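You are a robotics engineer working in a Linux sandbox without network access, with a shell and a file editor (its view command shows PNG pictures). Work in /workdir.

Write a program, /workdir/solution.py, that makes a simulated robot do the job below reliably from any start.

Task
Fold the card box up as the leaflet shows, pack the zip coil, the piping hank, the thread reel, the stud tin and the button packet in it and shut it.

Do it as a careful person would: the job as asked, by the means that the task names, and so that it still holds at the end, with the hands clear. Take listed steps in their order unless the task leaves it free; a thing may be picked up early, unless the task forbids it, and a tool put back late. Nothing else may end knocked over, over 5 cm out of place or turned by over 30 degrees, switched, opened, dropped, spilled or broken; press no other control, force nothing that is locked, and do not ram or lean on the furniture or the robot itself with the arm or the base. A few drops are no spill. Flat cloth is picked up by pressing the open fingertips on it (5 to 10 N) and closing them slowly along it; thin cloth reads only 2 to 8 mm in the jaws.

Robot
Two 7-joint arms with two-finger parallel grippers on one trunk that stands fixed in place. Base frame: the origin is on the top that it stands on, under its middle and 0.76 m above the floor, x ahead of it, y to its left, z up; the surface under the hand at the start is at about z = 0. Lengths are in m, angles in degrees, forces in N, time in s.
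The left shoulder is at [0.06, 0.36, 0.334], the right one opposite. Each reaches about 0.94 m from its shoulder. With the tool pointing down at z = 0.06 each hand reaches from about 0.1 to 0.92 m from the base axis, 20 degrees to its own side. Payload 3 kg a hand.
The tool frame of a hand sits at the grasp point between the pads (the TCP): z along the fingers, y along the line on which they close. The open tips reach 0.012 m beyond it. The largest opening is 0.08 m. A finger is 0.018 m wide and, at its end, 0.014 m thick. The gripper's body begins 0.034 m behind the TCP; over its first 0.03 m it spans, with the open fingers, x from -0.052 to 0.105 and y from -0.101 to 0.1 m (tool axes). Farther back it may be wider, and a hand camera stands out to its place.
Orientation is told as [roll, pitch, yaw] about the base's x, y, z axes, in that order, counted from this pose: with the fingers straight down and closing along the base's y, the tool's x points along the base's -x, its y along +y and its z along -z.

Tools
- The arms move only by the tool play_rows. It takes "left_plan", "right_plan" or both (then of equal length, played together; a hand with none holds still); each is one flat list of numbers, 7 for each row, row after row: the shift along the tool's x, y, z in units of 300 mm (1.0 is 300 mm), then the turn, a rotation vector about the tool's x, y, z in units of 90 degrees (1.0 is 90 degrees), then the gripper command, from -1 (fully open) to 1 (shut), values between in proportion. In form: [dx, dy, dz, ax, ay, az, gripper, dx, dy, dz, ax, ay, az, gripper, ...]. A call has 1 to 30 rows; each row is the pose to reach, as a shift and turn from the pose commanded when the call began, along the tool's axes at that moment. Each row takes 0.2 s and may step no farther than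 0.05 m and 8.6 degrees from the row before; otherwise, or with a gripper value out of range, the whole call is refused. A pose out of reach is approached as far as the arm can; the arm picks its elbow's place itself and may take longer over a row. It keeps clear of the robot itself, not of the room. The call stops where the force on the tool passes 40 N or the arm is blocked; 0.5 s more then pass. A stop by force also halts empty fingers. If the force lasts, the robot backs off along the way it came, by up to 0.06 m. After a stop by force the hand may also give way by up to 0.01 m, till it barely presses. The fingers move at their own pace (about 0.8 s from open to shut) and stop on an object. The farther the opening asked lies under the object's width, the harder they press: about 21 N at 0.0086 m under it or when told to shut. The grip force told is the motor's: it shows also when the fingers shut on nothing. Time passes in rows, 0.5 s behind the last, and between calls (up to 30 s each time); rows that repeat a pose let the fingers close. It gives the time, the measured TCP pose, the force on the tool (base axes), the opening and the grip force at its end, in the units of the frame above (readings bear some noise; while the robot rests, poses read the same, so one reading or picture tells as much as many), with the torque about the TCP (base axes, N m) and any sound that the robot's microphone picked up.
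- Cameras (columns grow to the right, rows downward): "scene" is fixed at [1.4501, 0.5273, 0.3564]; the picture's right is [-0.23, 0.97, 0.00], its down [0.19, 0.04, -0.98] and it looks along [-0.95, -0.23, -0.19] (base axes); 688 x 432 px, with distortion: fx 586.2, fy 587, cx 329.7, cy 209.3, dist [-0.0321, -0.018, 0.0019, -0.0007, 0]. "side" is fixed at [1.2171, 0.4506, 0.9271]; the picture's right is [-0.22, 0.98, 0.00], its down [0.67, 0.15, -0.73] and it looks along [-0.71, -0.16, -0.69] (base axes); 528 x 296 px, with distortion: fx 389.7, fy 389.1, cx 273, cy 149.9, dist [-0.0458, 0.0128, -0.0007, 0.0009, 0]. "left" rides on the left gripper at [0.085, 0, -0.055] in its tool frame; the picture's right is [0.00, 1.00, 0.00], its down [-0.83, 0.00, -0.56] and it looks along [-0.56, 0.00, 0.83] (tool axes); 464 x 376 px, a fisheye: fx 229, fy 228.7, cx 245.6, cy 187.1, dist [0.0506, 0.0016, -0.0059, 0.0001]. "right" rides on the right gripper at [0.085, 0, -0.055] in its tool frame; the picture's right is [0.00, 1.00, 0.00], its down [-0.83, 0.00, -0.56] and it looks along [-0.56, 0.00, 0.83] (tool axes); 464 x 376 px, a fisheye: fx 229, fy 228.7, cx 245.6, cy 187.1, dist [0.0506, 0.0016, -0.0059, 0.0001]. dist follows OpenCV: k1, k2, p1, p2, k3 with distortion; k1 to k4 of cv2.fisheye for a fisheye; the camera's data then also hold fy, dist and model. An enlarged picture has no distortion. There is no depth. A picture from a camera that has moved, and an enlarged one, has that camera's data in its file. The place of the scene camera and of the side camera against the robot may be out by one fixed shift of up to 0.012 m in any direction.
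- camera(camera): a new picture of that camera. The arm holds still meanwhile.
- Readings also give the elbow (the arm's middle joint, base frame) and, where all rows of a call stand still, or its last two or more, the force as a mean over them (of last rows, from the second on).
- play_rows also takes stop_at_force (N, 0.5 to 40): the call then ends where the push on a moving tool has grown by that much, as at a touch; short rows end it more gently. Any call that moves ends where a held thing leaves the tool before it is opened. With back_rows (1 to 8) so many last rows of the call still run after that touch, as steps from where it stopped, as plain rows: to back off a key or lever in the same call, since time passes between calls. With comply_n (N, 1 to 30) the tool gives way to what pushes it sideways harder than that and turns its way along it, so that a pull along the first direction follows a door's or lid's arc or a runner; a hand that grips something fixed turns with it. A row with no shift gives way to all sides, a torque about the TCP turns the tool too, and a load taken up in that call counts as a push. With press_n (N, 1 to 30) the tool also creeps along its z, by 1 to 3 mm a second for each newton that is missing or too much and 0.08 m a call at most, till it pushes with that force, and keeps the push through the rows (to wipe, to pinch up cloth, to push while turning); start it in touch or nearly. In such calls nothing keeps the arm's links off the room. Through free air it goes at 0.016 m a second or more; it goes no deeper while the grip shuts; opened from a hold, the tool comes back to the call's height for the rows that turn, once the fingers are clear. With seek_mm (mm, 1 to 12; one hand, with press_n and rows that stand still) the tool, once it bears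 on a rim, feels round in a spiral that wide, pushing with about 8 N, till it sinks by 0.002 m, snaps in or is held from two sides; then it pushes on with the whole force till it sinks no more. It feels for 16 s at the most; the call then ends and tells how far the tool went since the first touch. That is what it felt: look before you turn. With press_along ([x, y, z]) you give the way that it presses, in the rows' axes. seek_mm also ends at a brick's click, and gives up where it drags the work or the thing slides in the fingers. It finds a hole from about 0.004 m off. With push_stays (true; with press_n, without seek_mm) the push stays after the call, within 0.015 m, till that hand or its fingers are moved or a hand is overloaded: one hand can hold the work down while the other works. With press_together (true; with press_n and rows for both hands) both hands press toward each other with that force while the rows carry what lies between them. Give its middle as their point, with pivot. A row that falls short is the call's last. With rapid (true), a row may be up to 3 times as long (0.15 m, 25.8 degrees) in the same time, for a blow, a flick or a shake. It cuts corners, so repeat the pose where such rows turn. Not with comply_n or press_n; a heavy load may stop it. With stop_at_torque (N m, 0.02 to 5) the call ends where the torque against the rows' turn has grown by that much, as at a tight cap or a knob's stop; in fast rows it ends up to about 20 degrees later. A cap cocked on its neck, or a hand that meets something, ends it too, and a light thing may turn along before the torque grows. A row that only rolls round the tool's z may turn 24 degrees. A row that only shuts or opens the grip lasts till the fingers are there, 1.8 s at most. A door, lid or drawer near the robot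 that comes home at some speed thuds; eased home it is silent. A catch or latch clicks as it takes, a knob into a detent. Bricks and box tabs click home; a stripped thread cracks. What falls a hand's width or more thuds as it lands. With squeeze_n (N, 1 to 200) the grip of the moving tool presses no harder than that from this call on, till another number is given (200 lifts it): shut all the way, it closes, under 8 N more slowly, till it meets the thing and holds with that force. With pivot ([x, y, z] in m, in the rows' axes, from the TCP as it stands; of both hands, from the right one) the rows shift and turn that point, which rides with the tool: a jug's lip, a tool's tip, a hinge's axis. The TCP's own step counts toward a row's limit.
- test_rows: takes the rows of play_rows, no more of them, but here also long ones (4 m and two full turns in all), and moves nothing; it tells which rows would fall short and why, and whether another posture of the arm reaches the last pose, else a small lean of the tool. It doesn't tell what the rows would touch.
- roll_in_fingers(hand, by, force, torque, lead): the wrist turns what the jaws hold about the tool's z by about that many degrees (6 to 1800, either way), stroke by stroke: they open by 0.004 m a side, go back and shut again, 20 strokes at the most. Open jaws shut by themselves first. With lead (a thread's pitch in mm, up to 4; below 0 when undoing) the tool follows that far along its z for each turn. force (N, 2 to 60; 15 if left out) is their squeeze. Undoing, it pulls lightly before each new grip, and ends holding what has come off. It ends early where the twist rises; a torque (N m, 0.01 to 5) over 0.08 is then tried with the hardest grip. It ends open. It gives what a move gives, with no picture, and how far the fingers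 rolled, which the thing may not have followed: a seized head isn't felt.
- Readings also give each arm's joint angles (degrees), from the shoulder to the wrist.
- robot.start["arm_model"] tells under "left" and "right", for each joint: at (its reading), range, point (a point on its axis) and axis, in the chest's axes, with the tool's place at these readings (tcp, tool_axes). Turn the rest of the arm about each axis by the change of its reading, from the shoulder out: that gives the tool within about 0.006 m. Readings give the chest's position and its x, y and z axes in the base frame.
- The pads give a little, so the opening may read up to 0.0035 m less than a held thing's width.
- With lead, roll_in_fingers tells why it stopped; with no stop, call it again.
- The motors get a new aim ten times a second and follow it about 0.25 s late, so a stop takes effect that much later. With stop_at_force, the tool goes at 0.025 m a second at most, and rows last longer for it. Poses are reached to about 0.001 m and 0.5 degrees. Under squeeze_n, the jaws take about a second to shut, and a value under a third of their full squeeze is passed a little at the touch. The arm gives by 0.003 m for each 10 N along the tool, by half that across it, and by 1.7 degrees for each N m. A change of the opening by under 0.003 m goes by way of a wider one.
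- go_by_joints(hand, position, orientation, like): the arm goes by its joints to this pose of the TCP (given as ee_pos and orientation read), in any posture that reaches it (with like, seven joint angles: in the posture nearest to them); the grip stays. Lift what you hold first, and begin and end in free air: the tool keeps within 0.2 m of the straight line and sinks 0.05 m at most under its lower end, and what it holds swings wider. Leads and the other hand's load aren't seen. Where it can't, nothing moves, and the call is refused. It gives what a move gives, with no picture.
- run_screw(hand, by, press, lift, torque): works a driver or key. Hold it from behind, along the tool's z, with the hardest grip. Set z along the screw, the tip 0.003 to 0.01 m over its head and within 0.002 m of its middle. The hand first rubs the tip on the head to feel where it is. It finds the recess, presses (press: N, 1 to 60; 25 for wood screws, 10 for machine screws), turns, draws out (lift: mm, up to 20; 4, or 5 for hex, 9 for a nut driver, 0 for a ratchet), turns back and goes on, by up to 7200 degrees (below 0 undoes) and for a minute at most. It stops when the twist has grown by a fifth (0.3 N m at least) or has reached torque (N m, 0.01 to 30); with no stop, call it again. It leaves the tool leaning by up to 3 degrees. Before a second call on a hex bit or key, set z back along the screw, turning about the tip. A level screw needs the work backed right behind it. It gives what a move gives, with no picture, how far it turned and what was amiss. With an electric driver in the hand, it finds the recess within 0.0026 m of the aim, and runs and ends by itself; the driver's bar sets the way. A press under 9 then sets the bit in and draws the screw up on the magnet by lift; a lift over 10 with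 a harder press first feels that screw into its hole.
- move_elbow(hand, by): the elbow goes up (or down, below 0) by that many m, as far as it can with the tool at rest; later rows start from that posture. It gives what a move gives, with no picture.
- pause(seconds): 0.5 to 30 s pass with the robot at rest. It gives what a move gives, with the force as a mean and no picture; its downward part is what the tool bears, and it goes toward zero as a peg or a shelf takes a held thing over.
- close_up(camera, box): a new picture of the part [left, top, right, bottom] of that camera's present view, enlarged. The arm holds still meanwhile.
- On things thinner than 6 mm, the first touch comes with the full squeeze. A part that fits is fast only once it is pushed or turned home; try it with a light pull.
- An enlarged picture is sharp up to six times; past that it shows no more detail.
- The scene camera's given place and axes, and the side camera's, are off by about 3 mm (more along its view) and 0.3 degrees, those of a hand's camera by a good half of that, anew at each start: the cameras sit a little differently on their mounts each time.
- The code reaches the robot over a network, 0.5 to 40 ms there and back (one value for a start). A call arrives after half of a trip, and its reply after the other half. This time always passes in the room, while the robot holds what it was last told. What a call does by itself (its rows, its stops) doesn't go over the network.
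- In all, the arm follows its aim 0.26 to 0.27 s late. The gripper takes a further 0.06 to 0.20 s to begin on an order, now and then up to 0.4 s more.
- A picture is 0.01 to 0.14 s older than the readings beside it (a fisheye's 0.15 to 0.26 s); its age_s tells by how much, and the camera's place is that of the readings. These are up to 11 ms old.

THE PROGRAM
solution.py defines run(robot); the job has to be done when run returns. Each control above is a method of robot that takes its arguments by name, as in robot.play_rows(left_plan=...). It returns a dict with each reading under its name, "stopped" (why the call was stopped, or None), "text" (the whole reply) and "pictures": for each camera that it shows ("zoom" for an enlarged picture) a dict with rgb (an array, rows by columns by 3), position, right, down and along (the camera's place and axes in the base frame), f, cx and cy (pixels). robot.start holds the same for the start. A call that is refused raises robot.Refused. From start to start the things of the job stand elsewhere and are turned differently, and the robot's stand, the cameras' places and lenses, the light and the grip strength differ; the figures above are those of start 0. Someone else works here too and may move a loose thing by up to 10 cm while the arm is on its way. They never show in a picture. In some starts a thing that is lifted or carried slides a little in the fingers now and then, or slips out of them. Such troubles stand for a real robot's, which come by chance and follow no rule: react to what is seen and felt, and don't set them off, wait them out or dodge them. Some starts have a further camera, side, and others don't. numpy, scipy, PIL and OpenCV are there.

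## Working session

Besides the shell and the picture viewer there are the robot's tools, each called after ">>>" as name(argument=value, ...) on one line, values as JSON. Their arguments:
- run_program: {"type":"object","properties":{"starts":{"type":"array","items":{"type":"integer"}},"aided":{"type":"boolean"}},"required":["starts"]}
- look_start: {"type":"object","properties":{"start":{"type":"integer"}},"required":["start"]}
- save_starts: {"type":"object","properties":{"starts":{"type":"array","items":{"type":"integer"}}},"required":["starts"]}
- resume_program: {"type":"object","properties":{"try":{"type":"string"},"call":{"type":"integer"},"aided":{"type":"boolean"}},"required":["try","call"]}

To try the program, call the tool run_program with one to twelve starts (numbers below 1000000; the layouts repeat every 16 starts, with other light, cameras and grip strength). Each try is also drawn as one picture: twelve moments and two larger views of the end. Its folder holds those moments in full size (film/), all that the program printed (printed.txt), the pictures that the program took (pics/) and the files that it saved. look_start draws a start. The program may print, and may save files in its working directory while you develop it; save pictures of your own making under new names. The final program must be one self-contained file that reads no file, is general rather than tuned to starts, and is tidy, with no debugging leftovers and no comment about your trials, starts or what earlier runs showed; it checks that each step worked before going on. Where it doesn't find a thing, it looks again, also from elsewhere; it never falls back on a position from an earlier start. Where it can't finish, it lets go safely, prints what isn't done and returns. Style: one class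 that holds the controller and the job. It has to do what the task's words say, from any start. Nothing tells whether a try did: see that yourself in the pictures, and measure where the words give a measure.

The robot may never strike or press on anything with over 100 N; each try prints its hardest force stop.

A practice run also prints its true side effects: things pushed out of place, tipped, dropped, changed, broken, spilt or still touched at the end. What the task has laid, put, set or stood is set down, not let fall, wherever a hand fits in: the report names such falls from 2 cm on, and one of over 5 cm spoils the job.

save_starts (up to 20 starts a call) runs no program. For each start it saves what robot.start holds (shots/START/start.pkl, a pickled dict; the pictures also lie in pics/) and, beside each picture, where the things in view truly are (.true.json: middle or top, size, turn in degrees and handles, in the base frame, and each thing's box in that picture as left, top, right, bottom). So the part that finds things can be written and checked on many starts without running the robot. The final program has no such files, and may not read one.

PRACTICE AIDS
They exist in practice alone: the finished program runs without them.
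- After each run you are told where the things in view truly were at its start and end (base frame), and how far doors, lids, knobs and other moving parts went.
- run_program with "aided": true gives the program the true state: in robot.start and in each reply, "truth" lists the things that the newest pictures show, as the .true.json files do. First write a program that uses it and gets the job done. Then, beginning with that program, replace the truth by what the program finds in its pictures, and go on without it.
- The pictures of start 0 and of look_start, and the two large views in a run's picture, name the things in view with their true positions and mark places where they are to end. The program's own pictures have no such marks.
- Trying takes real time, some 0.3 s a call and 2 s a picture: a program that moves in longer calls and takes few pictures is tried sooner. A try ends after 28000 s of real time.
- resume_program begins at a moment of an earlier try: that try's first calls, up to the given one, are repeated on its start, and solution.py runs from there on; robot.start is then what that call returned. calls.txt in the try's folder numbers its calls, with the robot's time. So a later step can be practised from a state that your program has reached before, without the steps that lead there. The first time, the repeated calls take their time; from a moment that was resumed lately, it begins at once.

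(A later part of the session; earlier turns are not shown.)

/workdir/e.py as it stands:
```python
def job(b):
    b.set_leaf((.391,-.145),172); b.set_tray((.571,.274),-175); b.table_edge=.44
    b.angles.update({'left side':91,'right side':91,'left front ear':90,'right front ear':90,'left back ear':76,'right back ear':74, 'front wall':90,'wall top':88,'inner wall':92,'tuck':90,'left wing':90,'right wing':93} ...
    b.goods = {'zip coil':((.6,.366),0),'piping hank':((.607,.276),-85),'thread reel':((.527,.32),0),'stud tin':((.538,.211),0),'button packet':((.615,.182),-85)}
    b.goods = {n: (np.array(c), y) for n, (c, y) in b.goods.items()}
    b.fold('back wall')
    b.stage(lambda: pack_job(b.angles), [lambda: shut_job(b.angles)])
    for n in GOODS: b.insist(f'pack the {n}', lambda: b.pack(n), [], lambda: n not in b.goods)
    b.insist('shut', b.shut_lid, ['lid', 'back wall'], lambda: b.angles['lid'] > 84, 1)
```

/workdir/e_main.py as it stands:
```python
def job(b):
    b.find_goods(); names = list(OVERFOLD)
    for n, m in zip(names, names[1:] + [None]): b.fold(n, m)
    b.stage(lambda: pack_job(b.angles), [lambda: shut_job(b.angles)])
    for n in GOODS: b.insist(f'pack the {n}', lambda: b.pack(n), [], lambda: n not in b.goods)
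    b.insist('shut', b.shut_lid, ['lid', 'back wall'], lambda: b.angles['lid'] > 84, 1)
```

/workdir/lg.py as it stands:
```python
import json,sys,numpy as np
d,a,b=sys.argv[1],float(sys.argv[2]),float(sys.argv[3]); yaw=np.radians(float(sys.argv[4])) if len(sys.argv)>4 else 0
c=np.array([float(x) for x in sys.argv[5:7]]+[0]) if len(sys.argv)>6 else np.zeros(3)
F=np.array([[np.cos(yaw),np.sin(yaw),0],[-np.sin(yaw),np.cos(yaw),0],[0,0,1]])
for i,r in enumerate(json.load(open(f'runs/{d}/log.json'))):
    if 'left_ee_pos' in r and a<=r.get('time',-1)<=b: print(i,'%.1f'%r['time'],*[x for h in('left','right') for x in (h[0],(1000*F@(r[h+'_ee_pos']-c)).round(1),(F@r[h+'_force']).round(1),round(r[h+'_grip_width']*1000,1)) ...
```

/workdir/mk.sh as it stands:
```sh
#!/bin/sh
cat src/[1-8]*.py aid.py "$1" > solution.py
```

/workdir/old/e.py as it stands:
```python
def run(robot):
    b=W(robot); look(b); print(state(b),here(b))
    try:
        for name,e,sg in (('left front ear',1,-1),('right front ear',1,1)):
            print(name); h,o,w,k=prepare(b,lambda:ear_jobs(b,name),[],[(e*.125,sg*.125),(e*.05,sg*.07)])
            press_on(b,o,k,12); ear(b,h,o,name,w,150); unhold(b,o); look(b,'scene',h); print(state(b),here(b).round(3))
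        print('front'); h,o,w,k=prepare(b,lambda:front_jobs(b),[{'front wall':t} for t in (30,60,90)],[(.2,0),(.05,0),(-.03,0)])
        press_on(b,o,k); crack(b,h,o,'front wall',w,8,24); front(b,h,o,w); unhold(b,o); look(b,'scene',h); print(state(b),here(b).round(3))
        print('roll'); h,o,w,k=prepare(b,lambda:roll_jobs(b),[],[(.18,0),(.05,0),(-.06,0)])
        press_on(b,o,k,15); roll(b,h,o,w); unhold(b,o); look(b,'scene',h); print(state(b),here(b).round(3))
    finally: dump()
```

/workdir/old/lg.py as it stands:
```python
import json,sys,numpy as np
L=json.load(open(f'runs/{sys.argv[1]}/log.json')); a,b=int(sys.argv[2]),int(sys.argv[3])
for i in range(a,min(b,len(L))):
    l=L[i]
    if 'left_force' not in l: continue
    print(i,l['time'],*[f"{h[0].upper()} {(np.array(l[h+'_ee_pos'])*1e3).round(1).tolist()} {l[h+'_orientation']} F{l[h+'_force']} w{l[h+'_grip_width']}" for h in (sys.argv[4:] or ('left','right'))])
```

```bash
cd /workdir; kill 5691 5911 5912; cat > dryall.sh <<'EOF'
#!/bin/sh
export OMP_NUM_THREADS=1 OPENBLAS_NUM_THREADS=1
cat src/[1-8]*.py aid.py e_main.py > dry.py; rm -f w/f/*
echo ${@:-0 1 2 3 4 5 6 7 8 9 10 11 12 13 14 15} | tr ' ' '\n' | xargs -P ${P:-2} -I{} sh -c 'timeout 900 python3 -u fake.py {} > w/f/{}.txt 2>&1'
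EOF
cat > drysum.sh <<'EOF'
#!/bin/sh
for f in $(ls w/f | sort -n); do g=w/f/$f; echo ${f%.txt} slides $(grep -c slide $g) $(grep "t=" $g | tail -1 | cut -c1-22) OOR $(grep -c FAKE $g) minclear $(grep -o "clear [0-9.]*" $g | cut -c9- | sort | head -3) "|" $(grep "^fold\|^pack\|^shut" $g | tail -1) $(tail -1 $g | grep Error | cut -c1-70); done
EOF
chmod +x dryall.sh drysum.sh; P=1 ./dryall.sh > /dev/null 2>&1 &
sleep 2; ./mk.sh e.py
```

```text
bash: kill: (5911) - No such process
bash: kill: (5912) - No such process
```

>>> resume_program(try="runs/055_start4", call=317, aided=true)

```text
start 4: the program crashed; ended at 786 s after 78 calls; force stops 2, the hardest at 40 N; side effects: kit box left side is still touched; picture: runs/056_start4/film.png
truly, at the start (base frame, m): card box middle [0.279, 0.179, 0.002], turned 112.0 degrees; zip coil middle [0.6, 0.366, 0.017], turned -175.0 degrees; card box inside top [0.278, 0.178, 0.003], turned 112.0 degrees; piping hank middle [0.607, 0.276, 0.016], turned -175.0 degrees; thread reel middle [0.527, 0.32, 0.018], turned -175.0 degrees; stud tin middle [0.538, 0.211, 0.015], turned -175.0 degrees; button packet middle [0.615, 0.182, 0.016], turned -175.0 degrees; card box right front ear middle [0.335, 0.34, 0.002], turned to -0.0 degrees (shut 90.0, open 0.0); card box inner wall middle [0.439, 0.245, 0.002], turned to -0.0 degrees (shut 90.0, open 0.0); card box wall top middle [0.412, 0.233, 0.002], turned to -0.0 degrees (shut 90.0, open 0.0); card box front wall middle [0.384, 0.222, 0.002], turned to -0.0 degrees (shut 90.0, open 0.0); card box right side middle [0.231, 0.297, 0.002], turned to 0.0 degrees (shut 90.0, open 0.0); leaflet middle [0.391, -0.145, 0.133], turned 172.0 degrees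; card box left front ear middle [0.432, 0.103, 0.002], turned to -0.0 degrees (shut 90.0, open 0.0); notions tray middle [0.571, 0.274, 0.006], turned -175.0 degrees; iron heat dial middle [0.92, -0.035, 0.087], turned to 0.0 degrees (shut 0.0, open 270.0)
truly, at the end (base frame, m): card box middle [0.327, 0.396, 0.002], turned 150.0 degrees; zip coil middle [0.6, 0.366, 0.017], turned -175.0 degrees; card box inside top [0.326, 0.395, 0.003], turned 150.0 degrees; piping hank middle [0.607, 0.276, 0.016], turned -175.0 degrees; thread reel middle [0.527, 0.32, 0.018], turned -175.0 degrees; stud tin middle [0.538, 0.211, 0.015], turned -175.0 degrees; button packet middle [0.615, 0.182, 0.016], turned -175.0 degrees; card box left side middle [0.415, 0.345, 0.028], turned to 89.7 degrees (shut 90.0, open 0.0); card box inner wall middle [0.367, 0.465, 0.029], turned to 90.8 degrees (shut 90.0, open 0.0); card box wall top middle [0.369, 0.468, 0.055], turned to 88.4 degrees (shut 90.0, open 0.0); card box front wall middle [0.371, 0.471, 0.028], turned to 89.5 degrees (shut 90.0, open 0.0); card box left back ear middle [0.345, 0.281, 0.028], turned to 75.7 degrees (shut 90.0, open 0.0); card box lid flap middle [0.177, 0.14, 0.05], turned to 90.1 degrees (shut 90.0, open 0.0); card box lid middle [0.216, 0.206, 0.015], turned to 9.3 degrees (shut 90.0, open 0.0); card box left lid wing middle [0.3, 0.157, 0.036], turned to 89.6 degrees (shut 90.0, open 0.0); card box right lid wing middle [0.133, 0.254, 0.036], turned to 92.8 degrees (shut 90.0, open 0.0)
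truly, parts that move: card box right front ear turns from 90 (shut) to 0 (open) degrees: -0 at the start, -0 to -0 on the way, -0 at the end; card box inner wall turns from 90 (shut) to 0 (open) degrees: -0 at the start, -0 to 90.8 on the way, 90.8 at the end; card box wall top turns from 90 (shut) to 0 (open) degrees: -0 at the start, -0 to 88.8 on the way, 88.4 at the end; card box front wall turns from 90 (shut) to 0 (open) degrees: -0 at the start, -0 to 89.5 on the way, 89.5 at the end; card box right side turns from 90 (shut) to 0 (open) degrees: 0 at the start, 0 to 91.4 on the way, 91.3 at the end; card box left front ear turns from 90 (shut) to 0 (open) degrees: -0 at the start, -0 to 89.6 on the way, 89.6 at the end; iron heat dial turns from 0 (shut) to 270 (open) degrees: 0 at the start, 0 to 0 on the way, 0 at the end; card box left side turns from 90 (shut) to 0 (open) degrees: 91.4 at the start, 89.6 to 91.4 on the way, 89.7 at the end
6 RS:91 RW:93 RFE:90 RBE:74 [ 0.326  0.395 60.   ]
fold the back wall
  right works, clear 0.017 [15.  0.  0.] hold [ 0.045 -0.102  0.043] [  0. -30. 180.]
STOP stopped in row 6 (right hand): the force on the tool passed its limit at 40
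   t=759 cpu=24 FW:90 WT:88 IW:91 lid:5 tuck:86 LS:90 LW:90 LFE:90 LBE:76 RS:91 RW:93 RFE:90 RBE:74 [ 0.326  0.395 60.   ]
fold the back wall
  right works, clear 0.017 [0. 0. 0.] hold [ 0.045 -0.102  0.043] [  0. -30. 180.]
!! right hand out of reach, approached as far as the arm can: row 2 (row 2: the arm would meet the other arm; short by 0.007 m and 1.0 degrees)
!! right hand out of reach, approached as far as the arm can: row 1 (row 1: the arm would meet the other arm; short by 0.003 m and 0.0 degrees)
!! right hand out of reach, approached as far as the arm can: row 2 (row 2: the arm would meet the other arm; short by 0.029 m and 0.0 degrees)
!! right hand out of reach, approached as far as the arm can: row 1 (row 1: the arm would meet the other arm; short by 0.003 m and 0.0 degrees)
!! right hand out of reach, approached as far as the arm can: row 1 (row 1: the arm would meet the other arm; short by 0.003 m and 0.0 degrees)
!! right hand out of reach, approached as far as the arm can: row 1 (row 1: the arm would meet the other arm; short by 0.003 m and 0.0 degrees)
!! right hand out of reach, approached as far as the arm can: row 1 (row 1: the arm would meet the other arm; short by 0.003 m and 0.0 degrees)
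   t=786 cpu=27 FW:90 WT:88 IW:91 lid:9 tuck:90 LS:90 LW:90 LFE:90 LBE:76 RS:91 RW:93 RFE:90 RBE:74 [ 0.327  0.396 60.   ]
Traceback (most recent call last):
  File "solution.py", line 1254, in run
    try: b.locate_box(); print(b.state()); job(b)
                                           ~~~^^^
  File "solution.py", line 1261, in job
    b.fold('back wall')
    ~~~~~~^^^^^^^^^^^^^
  File "solution.py", line 1205, in fold
    self.insist(f"fold the {name}", lambda: work(ahead), list(SPRUNG[name]), lambda: self.angles[name] > LEAST[name])
    ~~~~~~~~~~~^^^^^^^^^^^^^^^^^^^^^^^^^^^^^^^^^^^^^^^^^^^^^^^^^^^^^^^^^^^^^^^^^^^^^^^^^^^^^^^^^^^^^^^^^^^^^^^^^^^^^^
  File "solution.py", line 1199, in insist
    raise RuntimeError(f"it didn't manage to {task}")
RuntimeError: it didn't manage to fold the back wall
```

```bash
cd /workdir; cut -c1-150 runs/056_start4/printed.txt | head -14; python3 lg.py 056_start4 680 790 60 .327 .396 | cut -c1-130; ./drysum.sh
```

```text
   at [  0.254   0.414 114.   ]
tuck:90 LW:90 LBE:76 RS:91 RW:93 RBE:74
fold the back wall
  slide [  0.254   0.414 114.   ] -> [ 0.33  0.4  60.  ] room 0.021 cpu=14
   at [ 0.329  0.4   60.   ]
  right works, clear 0.014 [0. 0. 0.] hold [ 0.045 -0.102  0.043] [  0. -30. 180.]
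   crack 4.1
   t=709 cpu=19 FW:90 WT:89 IW:91 lid:4 tuck:90 LS:90 LW:90 LFE:90 LBE:76 RS:91 RW:93 RFE:90 RBE:74 [ 0.332  0.403 60.   ]
!! right hand out of reach, approached as far as the arm can: row 2 (row 2: the arm would meet the other arm; short by 0.006 m and 1.0 degrees)
!! right hand out of reach, approached as far as the arm can: row 1 (row 1: the arm would meet the other arm; short by 0.003 m and 0.0 degrees)
!! right hand out of reach, approached as far as the arm can: row 1 (row 1: the arm would meet the other arm; short by 0.003 m and 0.0 degrees)
!! right hand out of reach, approached as far as the arm can: row 2 (row 2: the arm would meet the other arm; short by 0.03 m and 0.0 degrees)
!! right hand out of reach, approached as far as the arm can: row 2 (row 2: the arm would meet the other arm; short by 0.029 m and 0.0 degrees)
!! right hand out of reach, approached as far as the arm can: row 1 (row 1: the arm would meet the other arm; short by 0.004 m and 0.0 degrees)
11 681.0 l [ -35.2 -100.9   43.8] [ 0.4 -0.  -0.2] 30.0 r [-276.7  -51.8  114.4] [-0.   0.2 -0.2] 0.2
12 682.1 l [ -35.8 -100.7  115.3] [-0.2  0.3 -0.2] 30.0 r [-276.6  -51.6  114.3] [ 0.4  0.6 -0.5] 0.2
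14 688.3 l [  49.5 -101.2  114.6] [-0.6 -0.5 -0.2] 30.0 r [-276.6  -51.6  114.4] [-0.5  0.5 -0.3] 0.2
15 689.8 l [  49.4 -101.4  114.6] [-0.1  1.4 -0.3] 30.0 r [-3.147e+02  3.000e-01  1.155e+02] [ 0.6 -0.4  1.2] 0.2
16 691.3 l [  49.3 -102.5   46.6] [ 0.4 -0.2 -0.3] 30.0 r [-3.147e+02  2.000e-01  1.153e+02] [ 0.1 -0.4  0.6] 0.2
17 693.2 l [  49.3 -102.5   46.5] [-0.1  0.4 -0.3] 2.8 r [-3.147e+02  2.000e-01  1.153e+02] [0.2 0.7 0.9] 0.2
18 694.8 l [  50.7 -101.3   46.5] [-0.4  1.3 10.6] 2.8 r [-3.147e+02  2.000e-01  1.153e+02] [-0.7 -0.3 -0.3] 0.2
19 695.9 l [  50.7 -101.4   46.5] [-2.2  1.8 15.8] 2.8 r [-3.147e+02  3.000e-01  1.154e+02] [-0.7 -1.2  0.1] 0.2
20 697.8 l [  50.8 -101.5   46.5] [-1.6  2.  14.8] 2.8 r [-3.128e+02 -2.000e-01  1.310e+01] [-0.2 -0.4  0.1] 0.2
21 699.8 l [  50.9 -101.6   46.5] [-2.8  0.7 16.3] 2.8 r [-307.6    0.7   13.7] [-2.2  0.8 -1.1] 0.2
22 701.1 l [  51.3 -101.7   46.3] [-0.6  0.4 15.1] 2.8 r [-306.5    1.    14.1] [-3.4  0.6  0.8] 0.2
23 702.4 l [  51.6 -101.8   46.3] [-0.4 -0.3 13.8] 2.8 r [-305.7    1.1   14.1] [-4.8  1.3  1.2] 0.2
24 703.5 l [  51.9 -101.8   46.3] [ 1.   0.2 13.8] 2.4 r [-305.4    1.5   14.1] [-5.3  0.4  1.4] 0.2
25 704.7 l [  51.8 -102.    46.3] [ 1.1 -0.3 13.6] 2.4 r [-305.2    1.6   14. ] [-7.1  1.1  2.4] 0.2
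26 707.6 l [  52.4 -102.2   46.2] [ 2.4 -1.9 14.9] 2.4 r [-271.7    0.3  117.6] [-4.1 -1.2  1. ] 0.2
27 708.9 l [  52.4 -102.1   46.2] [ 1.2 -0.3 12.4] 2.4 r [-3.014e+02  1.000e-01  1.174e+02] [ 0.6 -0.4 -0.9] 0.2
29 710.9 l [  52.2 -102.1   46.2] [ 1.9 -0.3 12.8] 2.4 r [-308.2   -0.6   13.6] [-0.3 -0.9 -0.5] 0.2
30 712.8 l [  52.2 -102.1   46.2] [ 1.7 -0.9 14.6] 2.4 r [-304.3   -0.4   13.7] [-3.   0.1  0.5] 0.2
31 719.4 l [  52.  -102.1   46.1] [ 1.7 -0.1 14.3] 2.4 r [-210.4   -0.9  175.3] [ 0.1 -1.1  0.4] 0.2
32 720.3 l [  52.  -102.1   46.1] [ 2.7 -1.  14.2] 2.4 r [-204.2   -1.6  179.3] [ 0.2 -0.3 -0.2] 0.2
33 721.0 l [  52.  -102.1   46.1] [ 1.9 -1.  14.4] 2.4 r [-204.2   -1.7  179.3] [-0.2 -0.2  0.4] 0.2
34 721.8 l [  52.  -102.1   46.1] [ 1.5 -0.8 13.6] 2.4 r [-204.2   -1.7  179.3] [ 0.1 -0.4  0.8] 0.2
35 722.7 l [  52.  -102.1   46.1] [ 0.5  0.3 13.6] 2.4 r [-204.2   -1.7  179.3] [-0.1  0.8 -0.2] 0.2
36 723.6 l [  52.  -102.1   46.1] [ 1.6 -1.  14.4] 2.4 r [-204.2   -1.7  179.3] [-0.1 -0.8  0. ] 0.2
37 724.3 l [  52.  -102.    46.1] [ 1.6 -0.4 15.1] 2.4 r [-204.2   -1.7  179.3] [ 0.  -1.5 -0.4] 0.2
38 725.2 l [  52.  -102.    46.1] [ 1.7 -0.5 13. ] 2.4 r [-204.2   -1.7  179.3] [-0.3 -0.2 -0.7] 0.2
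40 728.9 l [  52.8 -101.   114.8] [-1.1  0.4 -1.6] 2.6 r [-204.2   -1.6  179.2] [0.1 0.4 1.1] 0.2
41 730.4 l [  52.9 -101.4  114.8] [-0.7 -0.  -1.4] 2.6 r [-310.8    0.6  114.6] [ 0.6 -0.2 -0.3] 0.2
42 732.4 l [  52.7 -100.3   45.3] [0.3 0.6 0.4] 29.9 r [-310.7    0.4  114.6] [-0.1 -0.2  0.5] 0.2
43 734.3 l [  52.7 -100.3   45.3] [-0.5  0.4 -0.7] 2.6 r [-310.7    0.4  114.6] [-0.4 -0.6  0.1] 0.2
44 735.8 l [  52.9 -101.    45.3] [-1.2  0.7  7.6] 2.6 r [-310.7    0.4  114.6] [0.1 1.  0.1] 0.2
45 737.1 l [  52.9 -101.2   45.2] [-4.2  3.9 17. ] 2.6 r [-310.7    0.4  114.6] [-0.6 -0.4 -0.7] 0.2
46 738.5 l [  53.3 -101.3   45.3] [0.8 0.9 0.6] 2.6 r [-3.108e+02  3.000e-01  5.790e+01] [-0.5 -0.4  0.4] 1.0
47 739.7 l [  53.1 -101.3   45.2] [0.3 0.5 0.6] 2.6 r [-309.9    0.9  113.6] [0.9 0.4 0. ] 0.0
48 741.2 l [  53.1 -101.3   45.1] [ 0.8  0.6 -0.5] 29.7 r [-309.7    1.   113.5] [-0.1 -0.5  0.1] 0.0
49 742.5 l [  52.9 -101.6  114.8] [-0.7  0.4 -0.4] 29.7 r [-309.9    1.1  113.5] [0.1 0.9 0. ] 0.0
51 745.6 l [  43.6 -101.5  115.1] [-0.1 -1.1  0.3] 29.7 r [-309.7    1.   113.5] [-0.6 -0.4 -1.1] 0.0
52 747.0 l [  43.8 -101.5  115. ] [-0.5 -0.1 -0.1] 29.7 r [-320.6   11.7  115. ] [ 0.3 -0.1  0.1] 0.0
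53 748.5 l [  43.9 -101.8   45.3] [ 0.5 -0.4 -0.5] 29.7 r [-320.6   11.7  114.9] [-0.3 -0.2 -0.5] 0.0
54 750.4 l [  43.9 -101.4   44.7] [ 0.2 -0.7  0.2] 2.8 r [-320.6   11.8  114.9] [ 0.7  0.  -0.4] 0.0
55 752.0 l [  43.3 -101.1   44.5] [-1.5  0.2  6.7] 2.8 r [-320.6   11.8  114.9] [-0.7 -1.1  0.4] 0.0
56 753.3 l [  43.4 -101.5   44.5] [-4.8  2.4 20.7] 2.8 r [-320.6   11.8  115. ] [-0.2  0.1 -0.1] 0.0
57 754.9 l [  43.8 -101.5   44.7] [ 0.6 -0.   0.9] 2.8 r [-319.6   10.2   34.4] [-0.1 -0.5  1.8] 0.0
58 756.0 l [  43.4 -101.5   44.6] [ 1.   0.6 -0.9] 2.8 r [-320.6    9.   115.2] [0.7 0.4 0.2] 0.0
59 757.5 l [  43.4 -101.5   44.6] [-0.6 -0.5 -0.9] 29.8 r [-320.     8.9  115.3] [-0.1  0.2  0.6] 0.0
60 758.6 l [  41.4 -100.6  114.6] [ 0.4  0.7 -0.7] 29.8 r [-320.1    9.   115.3] [ 0.5 -0.2  0.4] 0.0
62 763.1 l [  41.8 -100.9  114.5] [ 0.4 -0.3  0.5] 29.8 r [-3.205e+02  2.000e-01  1.156e+02] [-0.1 -0.8  0.2] 0.0
63 764.7 l [  43.8 -101.6   45.8] [-0.3  0.1  0.4] 29.8 r [-3.207e+02  2.000e-01  1.155e+02] [ 0.1 -1.  -0.3] 0.0
64 766.4 l [  43.6 -101.6   45.8] [-0.2 -0.1  0. ] 2.6 r [-3.207e+02  2.000e-01  1.155e+02] [0.1 0.5 0.4] 0.0
65 767.9 l [  43.7 -101.7   45.6] [-2.5  1.8  9.2] 2.6 r [-3.207e+02  2.000e-01  1.156e+02] [-0.6  0.1  0.2] 0.0
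66 769.0 l [  43.7 -101.7   45.6] [-1.4  0.8 16. ] 2.6 r [-3.207e+02  2.000e-01  1.156e+02] [-0.2 -0.  -0.3] 0.0
67 771.0 l [  43.7 -101.8   45.6] [-1.9  1.5 16. ] 2.6 r [-318.2    1.    13.9] [-0.8  0.2  0.2] 0.0
68 773.0 l [  43.8 -101.7   45.6] [-1.6  1.  16.2] 2.6 r [-3.14e+02  3.00e-01  1.38e+01] [-2.5  0.3  1.1] 0.0
69 774.1 l [  44.2 -101.9   45.6] [-1.1  0.7 15.8] 2.6 r [-313.4    0.8   13.3] [-4.5  0.5  0.5] 0.0
70 780.6 l [  45.  -102.2   45.4] [ 1.1  0.1 13. ] 2.6 r [-215.8   -0.   177.3] [-1.  -0.6  0.3] 0.0
71 781.5 l [  45.  -102.2   45.4] [ 1.   0.3 13.3] 2.6 r [-2.102e+02 -2.000e-01  1.807e+02] [-1.  -0.6 -0.1] 0.0
72 782.3 l [  45.  -102.2   45.4] [ 1.9 -0.1 14.2] 2.6 r [-210.1   -0.3  180.8] [-0.  -1.2 -0.4] 0.0
73 783.2 l [  44.9 -102.2   45.4] [ 0.3 -0.7 14.9] 2.6 r [-2.102e+02 -2.000e-01  1.808e+02] [-0.2  0.3  0. ] 0.0
74 783.9 l [  44.9 -102.2   45.4] [ 1.3  0.3 13.4] 2.6 r [-2.102e+02 -2.000e-01  1.808e+02] [-0.1 -0.5  0.4] 0.0
75 784.6 l [  44.9 -102.2   45.4] [ 0.5  0.1 11.7] 2.6 r [-2.102e+02 -2.000e-01  1.808e+02] [0.6 0.6 0. ] 0.0
76 785.4 l [  44.9 -102.2   45.4] [ 1.   0.6 15.2] 2.6 r [-2.102e+02 -2.000e-01  1.808e+02] [ 0.  -0.2  0.2] 0.0
77 786.1 l [  44.9 -102.2   45.4] [ 1.2  0.3 14.4] 2.6 r [-210.1   -0.3  180.8] [ 0.4 -0.   0.5] 0.0
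0 slides 7 t=523 cpu=67 [ 0.3 OOR 4 minclear 006 008 010 | pack the thread reel RuntimeError: it didn't manage to pack the thread reel
1 slides 8 t=575 cpu=67 [ 0.3 OOR 3 minclear 006 008 009 | pack the button packet RuntimeError: it didn't manage to pack the button packet
2 slides 9 t=657 cpu=60 [ 0.3 OOR 3 minclear 010 010 010 | shut
3 slides 6 t=655 cpu=56 [ 0.3 OOR 2 minclear 004 007 010 | shut
4 slides 9 self.move(hand, *[ OOR 1 minclear 006 006 006 | fold the tuck AssertionError: step too long
5 slides 11 t=615 cpu=90 [ 0.3 OOR 4 minclear 007 008 010 | pack the button packet RuntimeError: it didn't manage to pack the button packet
6 slides 0 OOR 0 minclear | fold the left side RuntimeError: no place was found at which both hands reach the box
7 slides 5 t=585 cpu=50 [ 0.40 OOR 2 minclear 009 014 014 | shut
8 slides 10 self.move(hand, *[ OOR 2 minclear 007 012 014 | fold the tuck AssertionError: step too long
9 slides 8 t=552 cpu=62 [ 0.3 OOR 7 minclear 001 005 008 | pack the thread reel RuntimeError: it didn't manage to pack the thread reel
10 slides 9 t=573 cpu=71 [ 0.3 OOR 5 minclear 001 004 009 | pack the thread reel RuntimeError: it didn't manage to pack the thread reel
11 slides 6 t=627 cpu=53 [ 0. OOR 1 minclear 009 011 013 | shut
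12 slides 7 t=600 cpu=53 [ 0.40 OOR 2 minclear 009 011 012 | shut
13 slides 6 t=536 cpu=43 [ 0.40 OOR 5 minclear 007 007 008 | pack the button packet RuntimeError: it didn't manage to pack the button packet
14 slides 7 t=604 cpu=48 [ 0.43 OOR 0 minclear 005 008 010 | shut
15 slides 7 t=544 cpu=48 [ 0.40 OOR 3 minclear 007 010 012 | pack the thread reel RuntimeError: it didn't manage to pack the thread reel
```

```bash
cd /workdir; wc -l src/*.py aid.py e.py e_main.py fake.py; cat src/1_arm.py
```

```text
  225 src/1_arm.py
  325 src/2_card.py
  478 src/4_motion.py
  178 src/6_job.py
    2 src/9_run.py
   49 aid.py
    9 e.py
    6 e_main.py
   43 fake.py
 1315 total
"""Folds a card mailer box as its leaflet shows, packs five sewing notions in it and shuts it.

The box has its own frame: origin under the middle of its floor, X from the lid towards the front wall, Y towards the
right side, Z up. Its place on the table is (x, y, yaw). Every fold is described in that frame as a list of options
for the hand that works and for the hand that holds the card down. The controller looks for a place at which both arms
can carry out one pair of options, slides the box there, folds, and checks the result in its pictures.
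"""
import contextlib
import functools
import itertools

import cv2
import numpy as np
from scipy import ndimage, sparse
from scipy.sparse.csgraph import dijkstra
from scipy.spatial.transform import Rotation

X, Y, Z = np.eye(3)
HANDS = ("left", "right")
OTHER = {"left": "right", "right": "left"}
DOWN = np.diag([-1.0, 1.0, -1.0])


# ---------------------------------------------------------------------------------------------------------- geometry

def turn(axis, degrees):
    x, y, z = axis
    k = np.array([[0, -z, y], [z, 0, -x], [-y, x, 0]]) / (x * x + y * y + z * z) ** 0.5
    a = np.radians(degrees)
    return np.eye(3) + np.sin(a) * k + (1 - np.cos(a)) * k @ k


def cross(a, b):
    return a[..., [1, 2, 0]] * b[..., [2, 0, 1]] - a[..., [2, 0, 1]] * b[..., [1, 2, 0]]


def dot(a, b):
    return np.einsum("...i,...i", a, b)


def norm(a):
    return np.sqrt(dot(a, a))


def unit(a):
    return a / norm(a)[..., None]


def block_distance(points, block):
    """Signed distance of points from a block (rotation, shift, low corner, high corner)."""
    rotation, shift, low, high = block
    x, y, z = np.abs(rotation.T @ (points - shift).reshape(-1, 3).T - (low + high)[:, None] / 2) - (high - low)[:, None] / 2
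    outside = np.sqrt(np.maximum(x, 0) ** 2 + np.maximum(y, 0) ** 2 + np.maximum(z, 0) ** 2)
    return (outside + np.minimum(np.maximum(np.maximum(x, y), z), 0)).reshape(points.shape[:-1])


def sphere_gap(a, a_radii, b, b_radii):
    """Least distance between two sets of spheres, less what the robot itself keeps between its parts."""
    square = (a * a).sum(-1)[..., :, None] + (b * b).sum(-1)[..., None, :] - 2 * a @ np.swapaxes(b, -1, -2)
    return (np.sqrt(np.maximum(square, 0)) - a_radii[:, None] - b_radii).min((-1, -2)) - 0.022


def place_frame(place):
    return turn(Z, place[2]), np.array([place[0], place[1], 0.0])


def place_span(a, b):
    """How far apart two places are, a turn counted by the way that the walls make."""
    d = np.abs(np.asarray(a) - b)
    return np.hypot(d[..., 0], d[..., 1]) + 0.002 * d[..., 2]


def place_line(a, b, step):
    return a + (b - a) * np.linspace(0, 1, int(place_span(a, b) / step) + 2)[:, None]


# -------------------------------------------------------------------------------------------------------------- arms

LINK_A = (0, 0, 0, 0.0825, -0.0825, 0, 0.088)
LINK_D = (0.333, 0, 0.316, 0, 0.384, 0, 0)
LINK_TWIST = np.radians([0, -90, 90, 90, -90, 90, 90])
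TOOL = np.array([[-1, 0, 0, 0], [0, -1, 0, 0], [0, 0, 1, 0.207], [0, 0, 0, 1]])
FOOT = {"left": np.array([0.06, 0.36, 0.001]), "right": np.array([0.06, -0.36, 0.001])}
SIGNS = {"left": np.array([-1, 1, -1, -1, -1, -1, -1]), "right": np.array([1, 1, 1, -1, 1, -1, 1])}
OFFSETS = np.array([0, 0, 0, 0, 0, 180, 0])
LIMITS = {hand: np.radians([[-164, -99, -164, -174, -164, 1, low], [164, 99, 164, -6, 164, 213, low + 328]])
          for hand, low in (("left", -119), ("right", -209))}
PARKED = {"left": np.radians([(35, -25, 0, -135, 0, 110, 30), (75, -20, 0, -125, 0, 105, 60), (0, -15, 0, -105, 0, 90, 0)]),
          "right": np.radians([(30, -25, 0, -115, 0, 90, 0), (45, -20, 0, -95, 0, 75, 0), (0, -30, 0, -115, 0, 85, 0)])}

# Spheres that cover the right arm (link, x, y, z, radius); link 7 is the hand. The left arm is its mirror image.
SPHERES = np.array(
    [(0, 0, -.08, 0, .055), (0, 0, -.03, 0, .06), (0, 0, 0, -.12, .06), (0, 0, 0, -.17, .06),
     (1, 0, 0, .03, .055), (1, 0, 0, .08, .055), (1, 0, -.06, .03, .055), (1, 0, -.12, 0, .055), (1, 0, -.17, 0, .055),
     (2, 0, 0, -.06, .05), (2, 0, 0, -.1, .06), (2, .08, .06, 0, .052), (2, .08, .02, 0, .052),
     (3, 0, 0, .02, .052), (3, 0, 0, .06, .052), (3, -.08, .095, 0, .055), (3, -.08, .06, 0, .052),
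     (4, 0, .03, 0, .05), (4, 0, .082, 0, .05), (4, 0, 0, -.22, .052), (4, 0, .052, -.18, .04), (4, 0, .08, -.14, .032),
     (4, 0, .087, -.1, .032), (4, 0, .093, -.055, .034),
     (5, 0, 0, .009, .05), (5, .088, .035, 0, .045), (5, .088, 0, 0, .045), (5, .088, -.03, 0, .045),
     (7, 0, 0, -.127, .045), (7, .085, 0, -.06, .024), (7, .055, 0, -.085, .022), (7, -.034, 0, -.055, .021)]
    + [(7, 0, y, z, .028) for y in (-.078, -.04, 0, .04, .078) for z in (-.055, -.08)])
LINK = SPHERES[:, 0].astype(int)
RADII = SPHERES[:, 4].astype(np.float32)
SHOULDER, ARM, WRIST, PALM = LINK <= 1, LINK >= 2, LINK >= 4, LINK == 7
MIRROR = np.where(((LINK % 2 == 0) | PALM)[:, None], [1, -1, 1], [1, 1, -1])
SPHERE_MAP = {hand: np.einsum("nk,nj->kjn", np.eye(8)[LINK], np.c_[SPHERES[:, 1:4] * mirror, np.ones(len(LINK))])
              .reshape(32, -1).astype(np.float32) for hand, mirror in (("left", MIRROR), ("right", 1))}


def joint_frames(hand, joints):
    """The frames of the seven links and of the tool, for any stack of postures."""
    joints = np.asarray(joints)
    links = np.zeros(joints.shape + (4, 4))
    c, s, ca, sa = np.cos(joints), np.sin(joints), np.cos(LINK_TWIST), np.sin(LINK_TWIST)
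    links[..., 0, 0], links[..., 0, 1], links[..., 0, 3], links[..., 3, 3] = c, -s, LINK_A, 1
    links[..., 1, 0], links[..., 1, 1], links[..., 1, 2], links[..., 1, 3] = s * ca, c * ca, -sa, -sa * LINK_D
    links[..., 2, 0], links[..., 2, 1], links[..., 2, 2], links[..., 2, 3] = s * sa, c * sa, ca, ca * LINK_D
    links[..., 0, :3, 3] += FOOT[hand]
    frames = list(itertools.accumulate(np.moveaxis(links, -3, 0), np.matmul))
    return np.stack(frames + [frames[-1] @ TOOL], -3)


def arm_spheres(hand, joints):
    rows = np.swapaxes(joint_frames(hand, joints)[..., :3, :], -2, -3).astype(np.float32)
    return np.swapaxes((rows.reshape(-1, 32) @ SPHERE_MAP[hand]).reshape(*rows.shape[:-2], -1), -1, -2)


def tip_spheres(points, rotations, width):
    """Spheres of 0.014 m radius round the fingers."""
    local = np.array([(0, side * (width / 2 + out), z) for side in (1, -1) for out, z in ((0.006, 0.0), (0.013, -0.02))])
    return points[..., None, :] + local @ np.swapaxes(rotations, -1, -2)


def solve_arm(hand, points, rotations, step):
    """Postures that reach the poses, for angles of the last joint `step` degrees apart, with the index of their pose."""
    low, high = LIMITS[hand]
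    grid = np.arange(low[6] + 0.1, high[6], np.radians(step))
    index, q7 = np.repeat(np.arange(len(points)), len(grid)), np.tile(grid, len(points))
    x7, y7, z7 = -rotations[index, :, 0], -rotations[index, :, 1], rotations[index, :, 2]
    c7, s7 = np.cos(q7)[:, None], np.sin(q7)[:, None]
    x6, y6, z6 = c7 * x7 - s7 * y7, -z7, s7 * x7 + c7 * y7
    to_shoulder = FOOT[hand] + 0.333 * Z - (points[index] - 0.207 * z7 - 0.088 * x6)
    reach, upper, lower = norm(to_shoulder), np.hypot(0.316, 0.0825), np.hypot(0.384, 0.0825)
    found = []
    with np.errstate(invalid="ignore"):
        q4 = (np.arccos((upper ** 2 + lower ** 2 - reach ** 2) / (2 * upper * lower))
              + np.arctan2(0.316, 0.0825) + np.arctan2(0.384, 0.0825) - 2 * np.pi)
        lean = np.arctan2(0.0825, 0.384) + np.arccos((reach ** 2 + lower ** 2 - upper ** 2) / (2 * reach * lower))
        along, across = dot(to_shoulder, x6), dot(to_shoulder, y6)
        spread = np.arccos(-reach * np.cos(lean) / np.hypot(along, across))
        c4, s4 = np.cos(q4)[:, None], np.sin(q4)[:, None]
        for wrist in (1, -1):
            q6 = (np.arctan2(along, across) + wrist * spread + 0.5) % (2 * np.pi) - 0.5
            c6, s6 = np.cos(q6)[:, None], np.sin(q6)[:, None]
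            z5, x5 = s6 * x6 + c6 * y6, c6 * x6 - s6 * y6
            x4 = unit(to_shoulder - dot(to_shoulder, z5)[:, None] * z5)
            q5 = np.arctan2(-dot(x5, cross(x4, z5)), dot(x5, x4))
            x3, z3 = c4 * x4 - s4 * z5, s4 * x4 + c4 * z5
            for shoulder in (1, -1):
                q1 = np.arctan2(shoulder * z3[:, 1], shoulder * z3[:, 0])
                z2 = np.stack([-np.sin(q1), np.cos(q1), 0 * q1], 1)
                q3 = np.arctan2(dot(x3, z2), dot(x3, cross(z2, z3)))
                found.append(np.stack([q1, shoulder * np.arccos(z3[:, 2]), q3, q4, q5, q6, q7], 1))
    joints = np.vstack(found)
    good = ((joints > low) & (joints < high)).all(1) & (np.abs(joints[:, [0, 2, 4]]) < [2.0, 1.35, 2.2]).all(1)
    return joints[good], np.tile(index, 4)[good]


def follow(hand, joints, points, rotations):
    """Where rows take the postures on their way to the poses, and by how much they miss."""
    for _ in range(4):
        frames = joint_frames(hand, joints)
        axes, tool = frames[:, :7, :3, 2], frames[:, 7]
        jacobian = np.concatenate([cross(axes, tool[:, None, :3, 3] - frames[:, :7, :3, 3]), axes], 2)
        error = np.c_[points - tool[:, :3, 3], cross(np.swapaxes(tool[:, :3, :3], 1, 2), np.swapaxes(rotations, 1, 2)).sum(1) / 2]
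        square = np.swapaxes(jacobian, 1, 2) @ jacobian + 1e-4 * np.eye(6)
        joints = joints + (jacobian @ np.linalg.solve(square, error[..., None]))[..., 0]
    return joints, np.abs(error).max(1)


# -------------------------------------------------------------------------------------------------------------- hand

TIP = 0.0123
PAD = 0.0145
BODY = np.array(
    [(side * x, y, z) for y in np.linspace(-0.1, 0.1, 21) for side in (1, -1)
     for x, z in ((.006, -.0345), (.019, -.0345), (.023, -.046), (.026, -.06), (.027, -.08), (.028, -.105))]
    + [(0, y, z) for y in (-0.101, 0.101) for z in (-.046, -.06, -.08, -.1)]
    + [(x, y, z) for y in (-0.016, 0, 0.016) for x, z in ((-.052, -.045), (-.04, -.045), (-.052, -.06), (-.052, -.081), (.075, -.063),
                                                          (.096, -.049), (.11, -.069), (.06, -.077), (.04, -.087))])


def finger_points(width, step=0.0115):
    """Points on the two fingers at an opening, in the tool's frame."""
    points = []
    for z in np.arange(TIP, -0.0346, -step):
        outer = PAD + np.clip((-0.0055 - z) * 0.55, 0, 0.0105)
        inner, half = (0.0, 0.009) if z > -0.0056 else (outer - 0.011, 0.01)
        points += [(x, y, z) for x in (-half, half) for y in np.linspace(inner, outer, 4)] + [(0, outer, z)]
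    points = np.array(points) + Y * width / 2
    return np.vstack([points, points * [1, -1, 1]])


SHUT_FINGERS = finger_points(0, 0.0015)


def lowest_point(points):
    """The middle of the lowest of the points."""
    bottom = points[:, 2].min()
    return np.r_[points[points[:, 2] < bottom + 0.001, :2].mean(0), bottom]


def pointing_down(closing):
    return np.stack([cross(closing, -Z), closing, -Z], 1)


def leanings(yaws, pitches, rolls=(0,)):
    return [(turn(Z, yaw) @ DOWN @ turn(X, roll) @ turn(Y, pitch), abs(pitch) + abs(roll))
            for yaw in yaws for pitch in pitches for roll in rolls]


def above(point, height=0.115):
    return np.r_[point[:2], max(height, point[2] + 0.03)]
```

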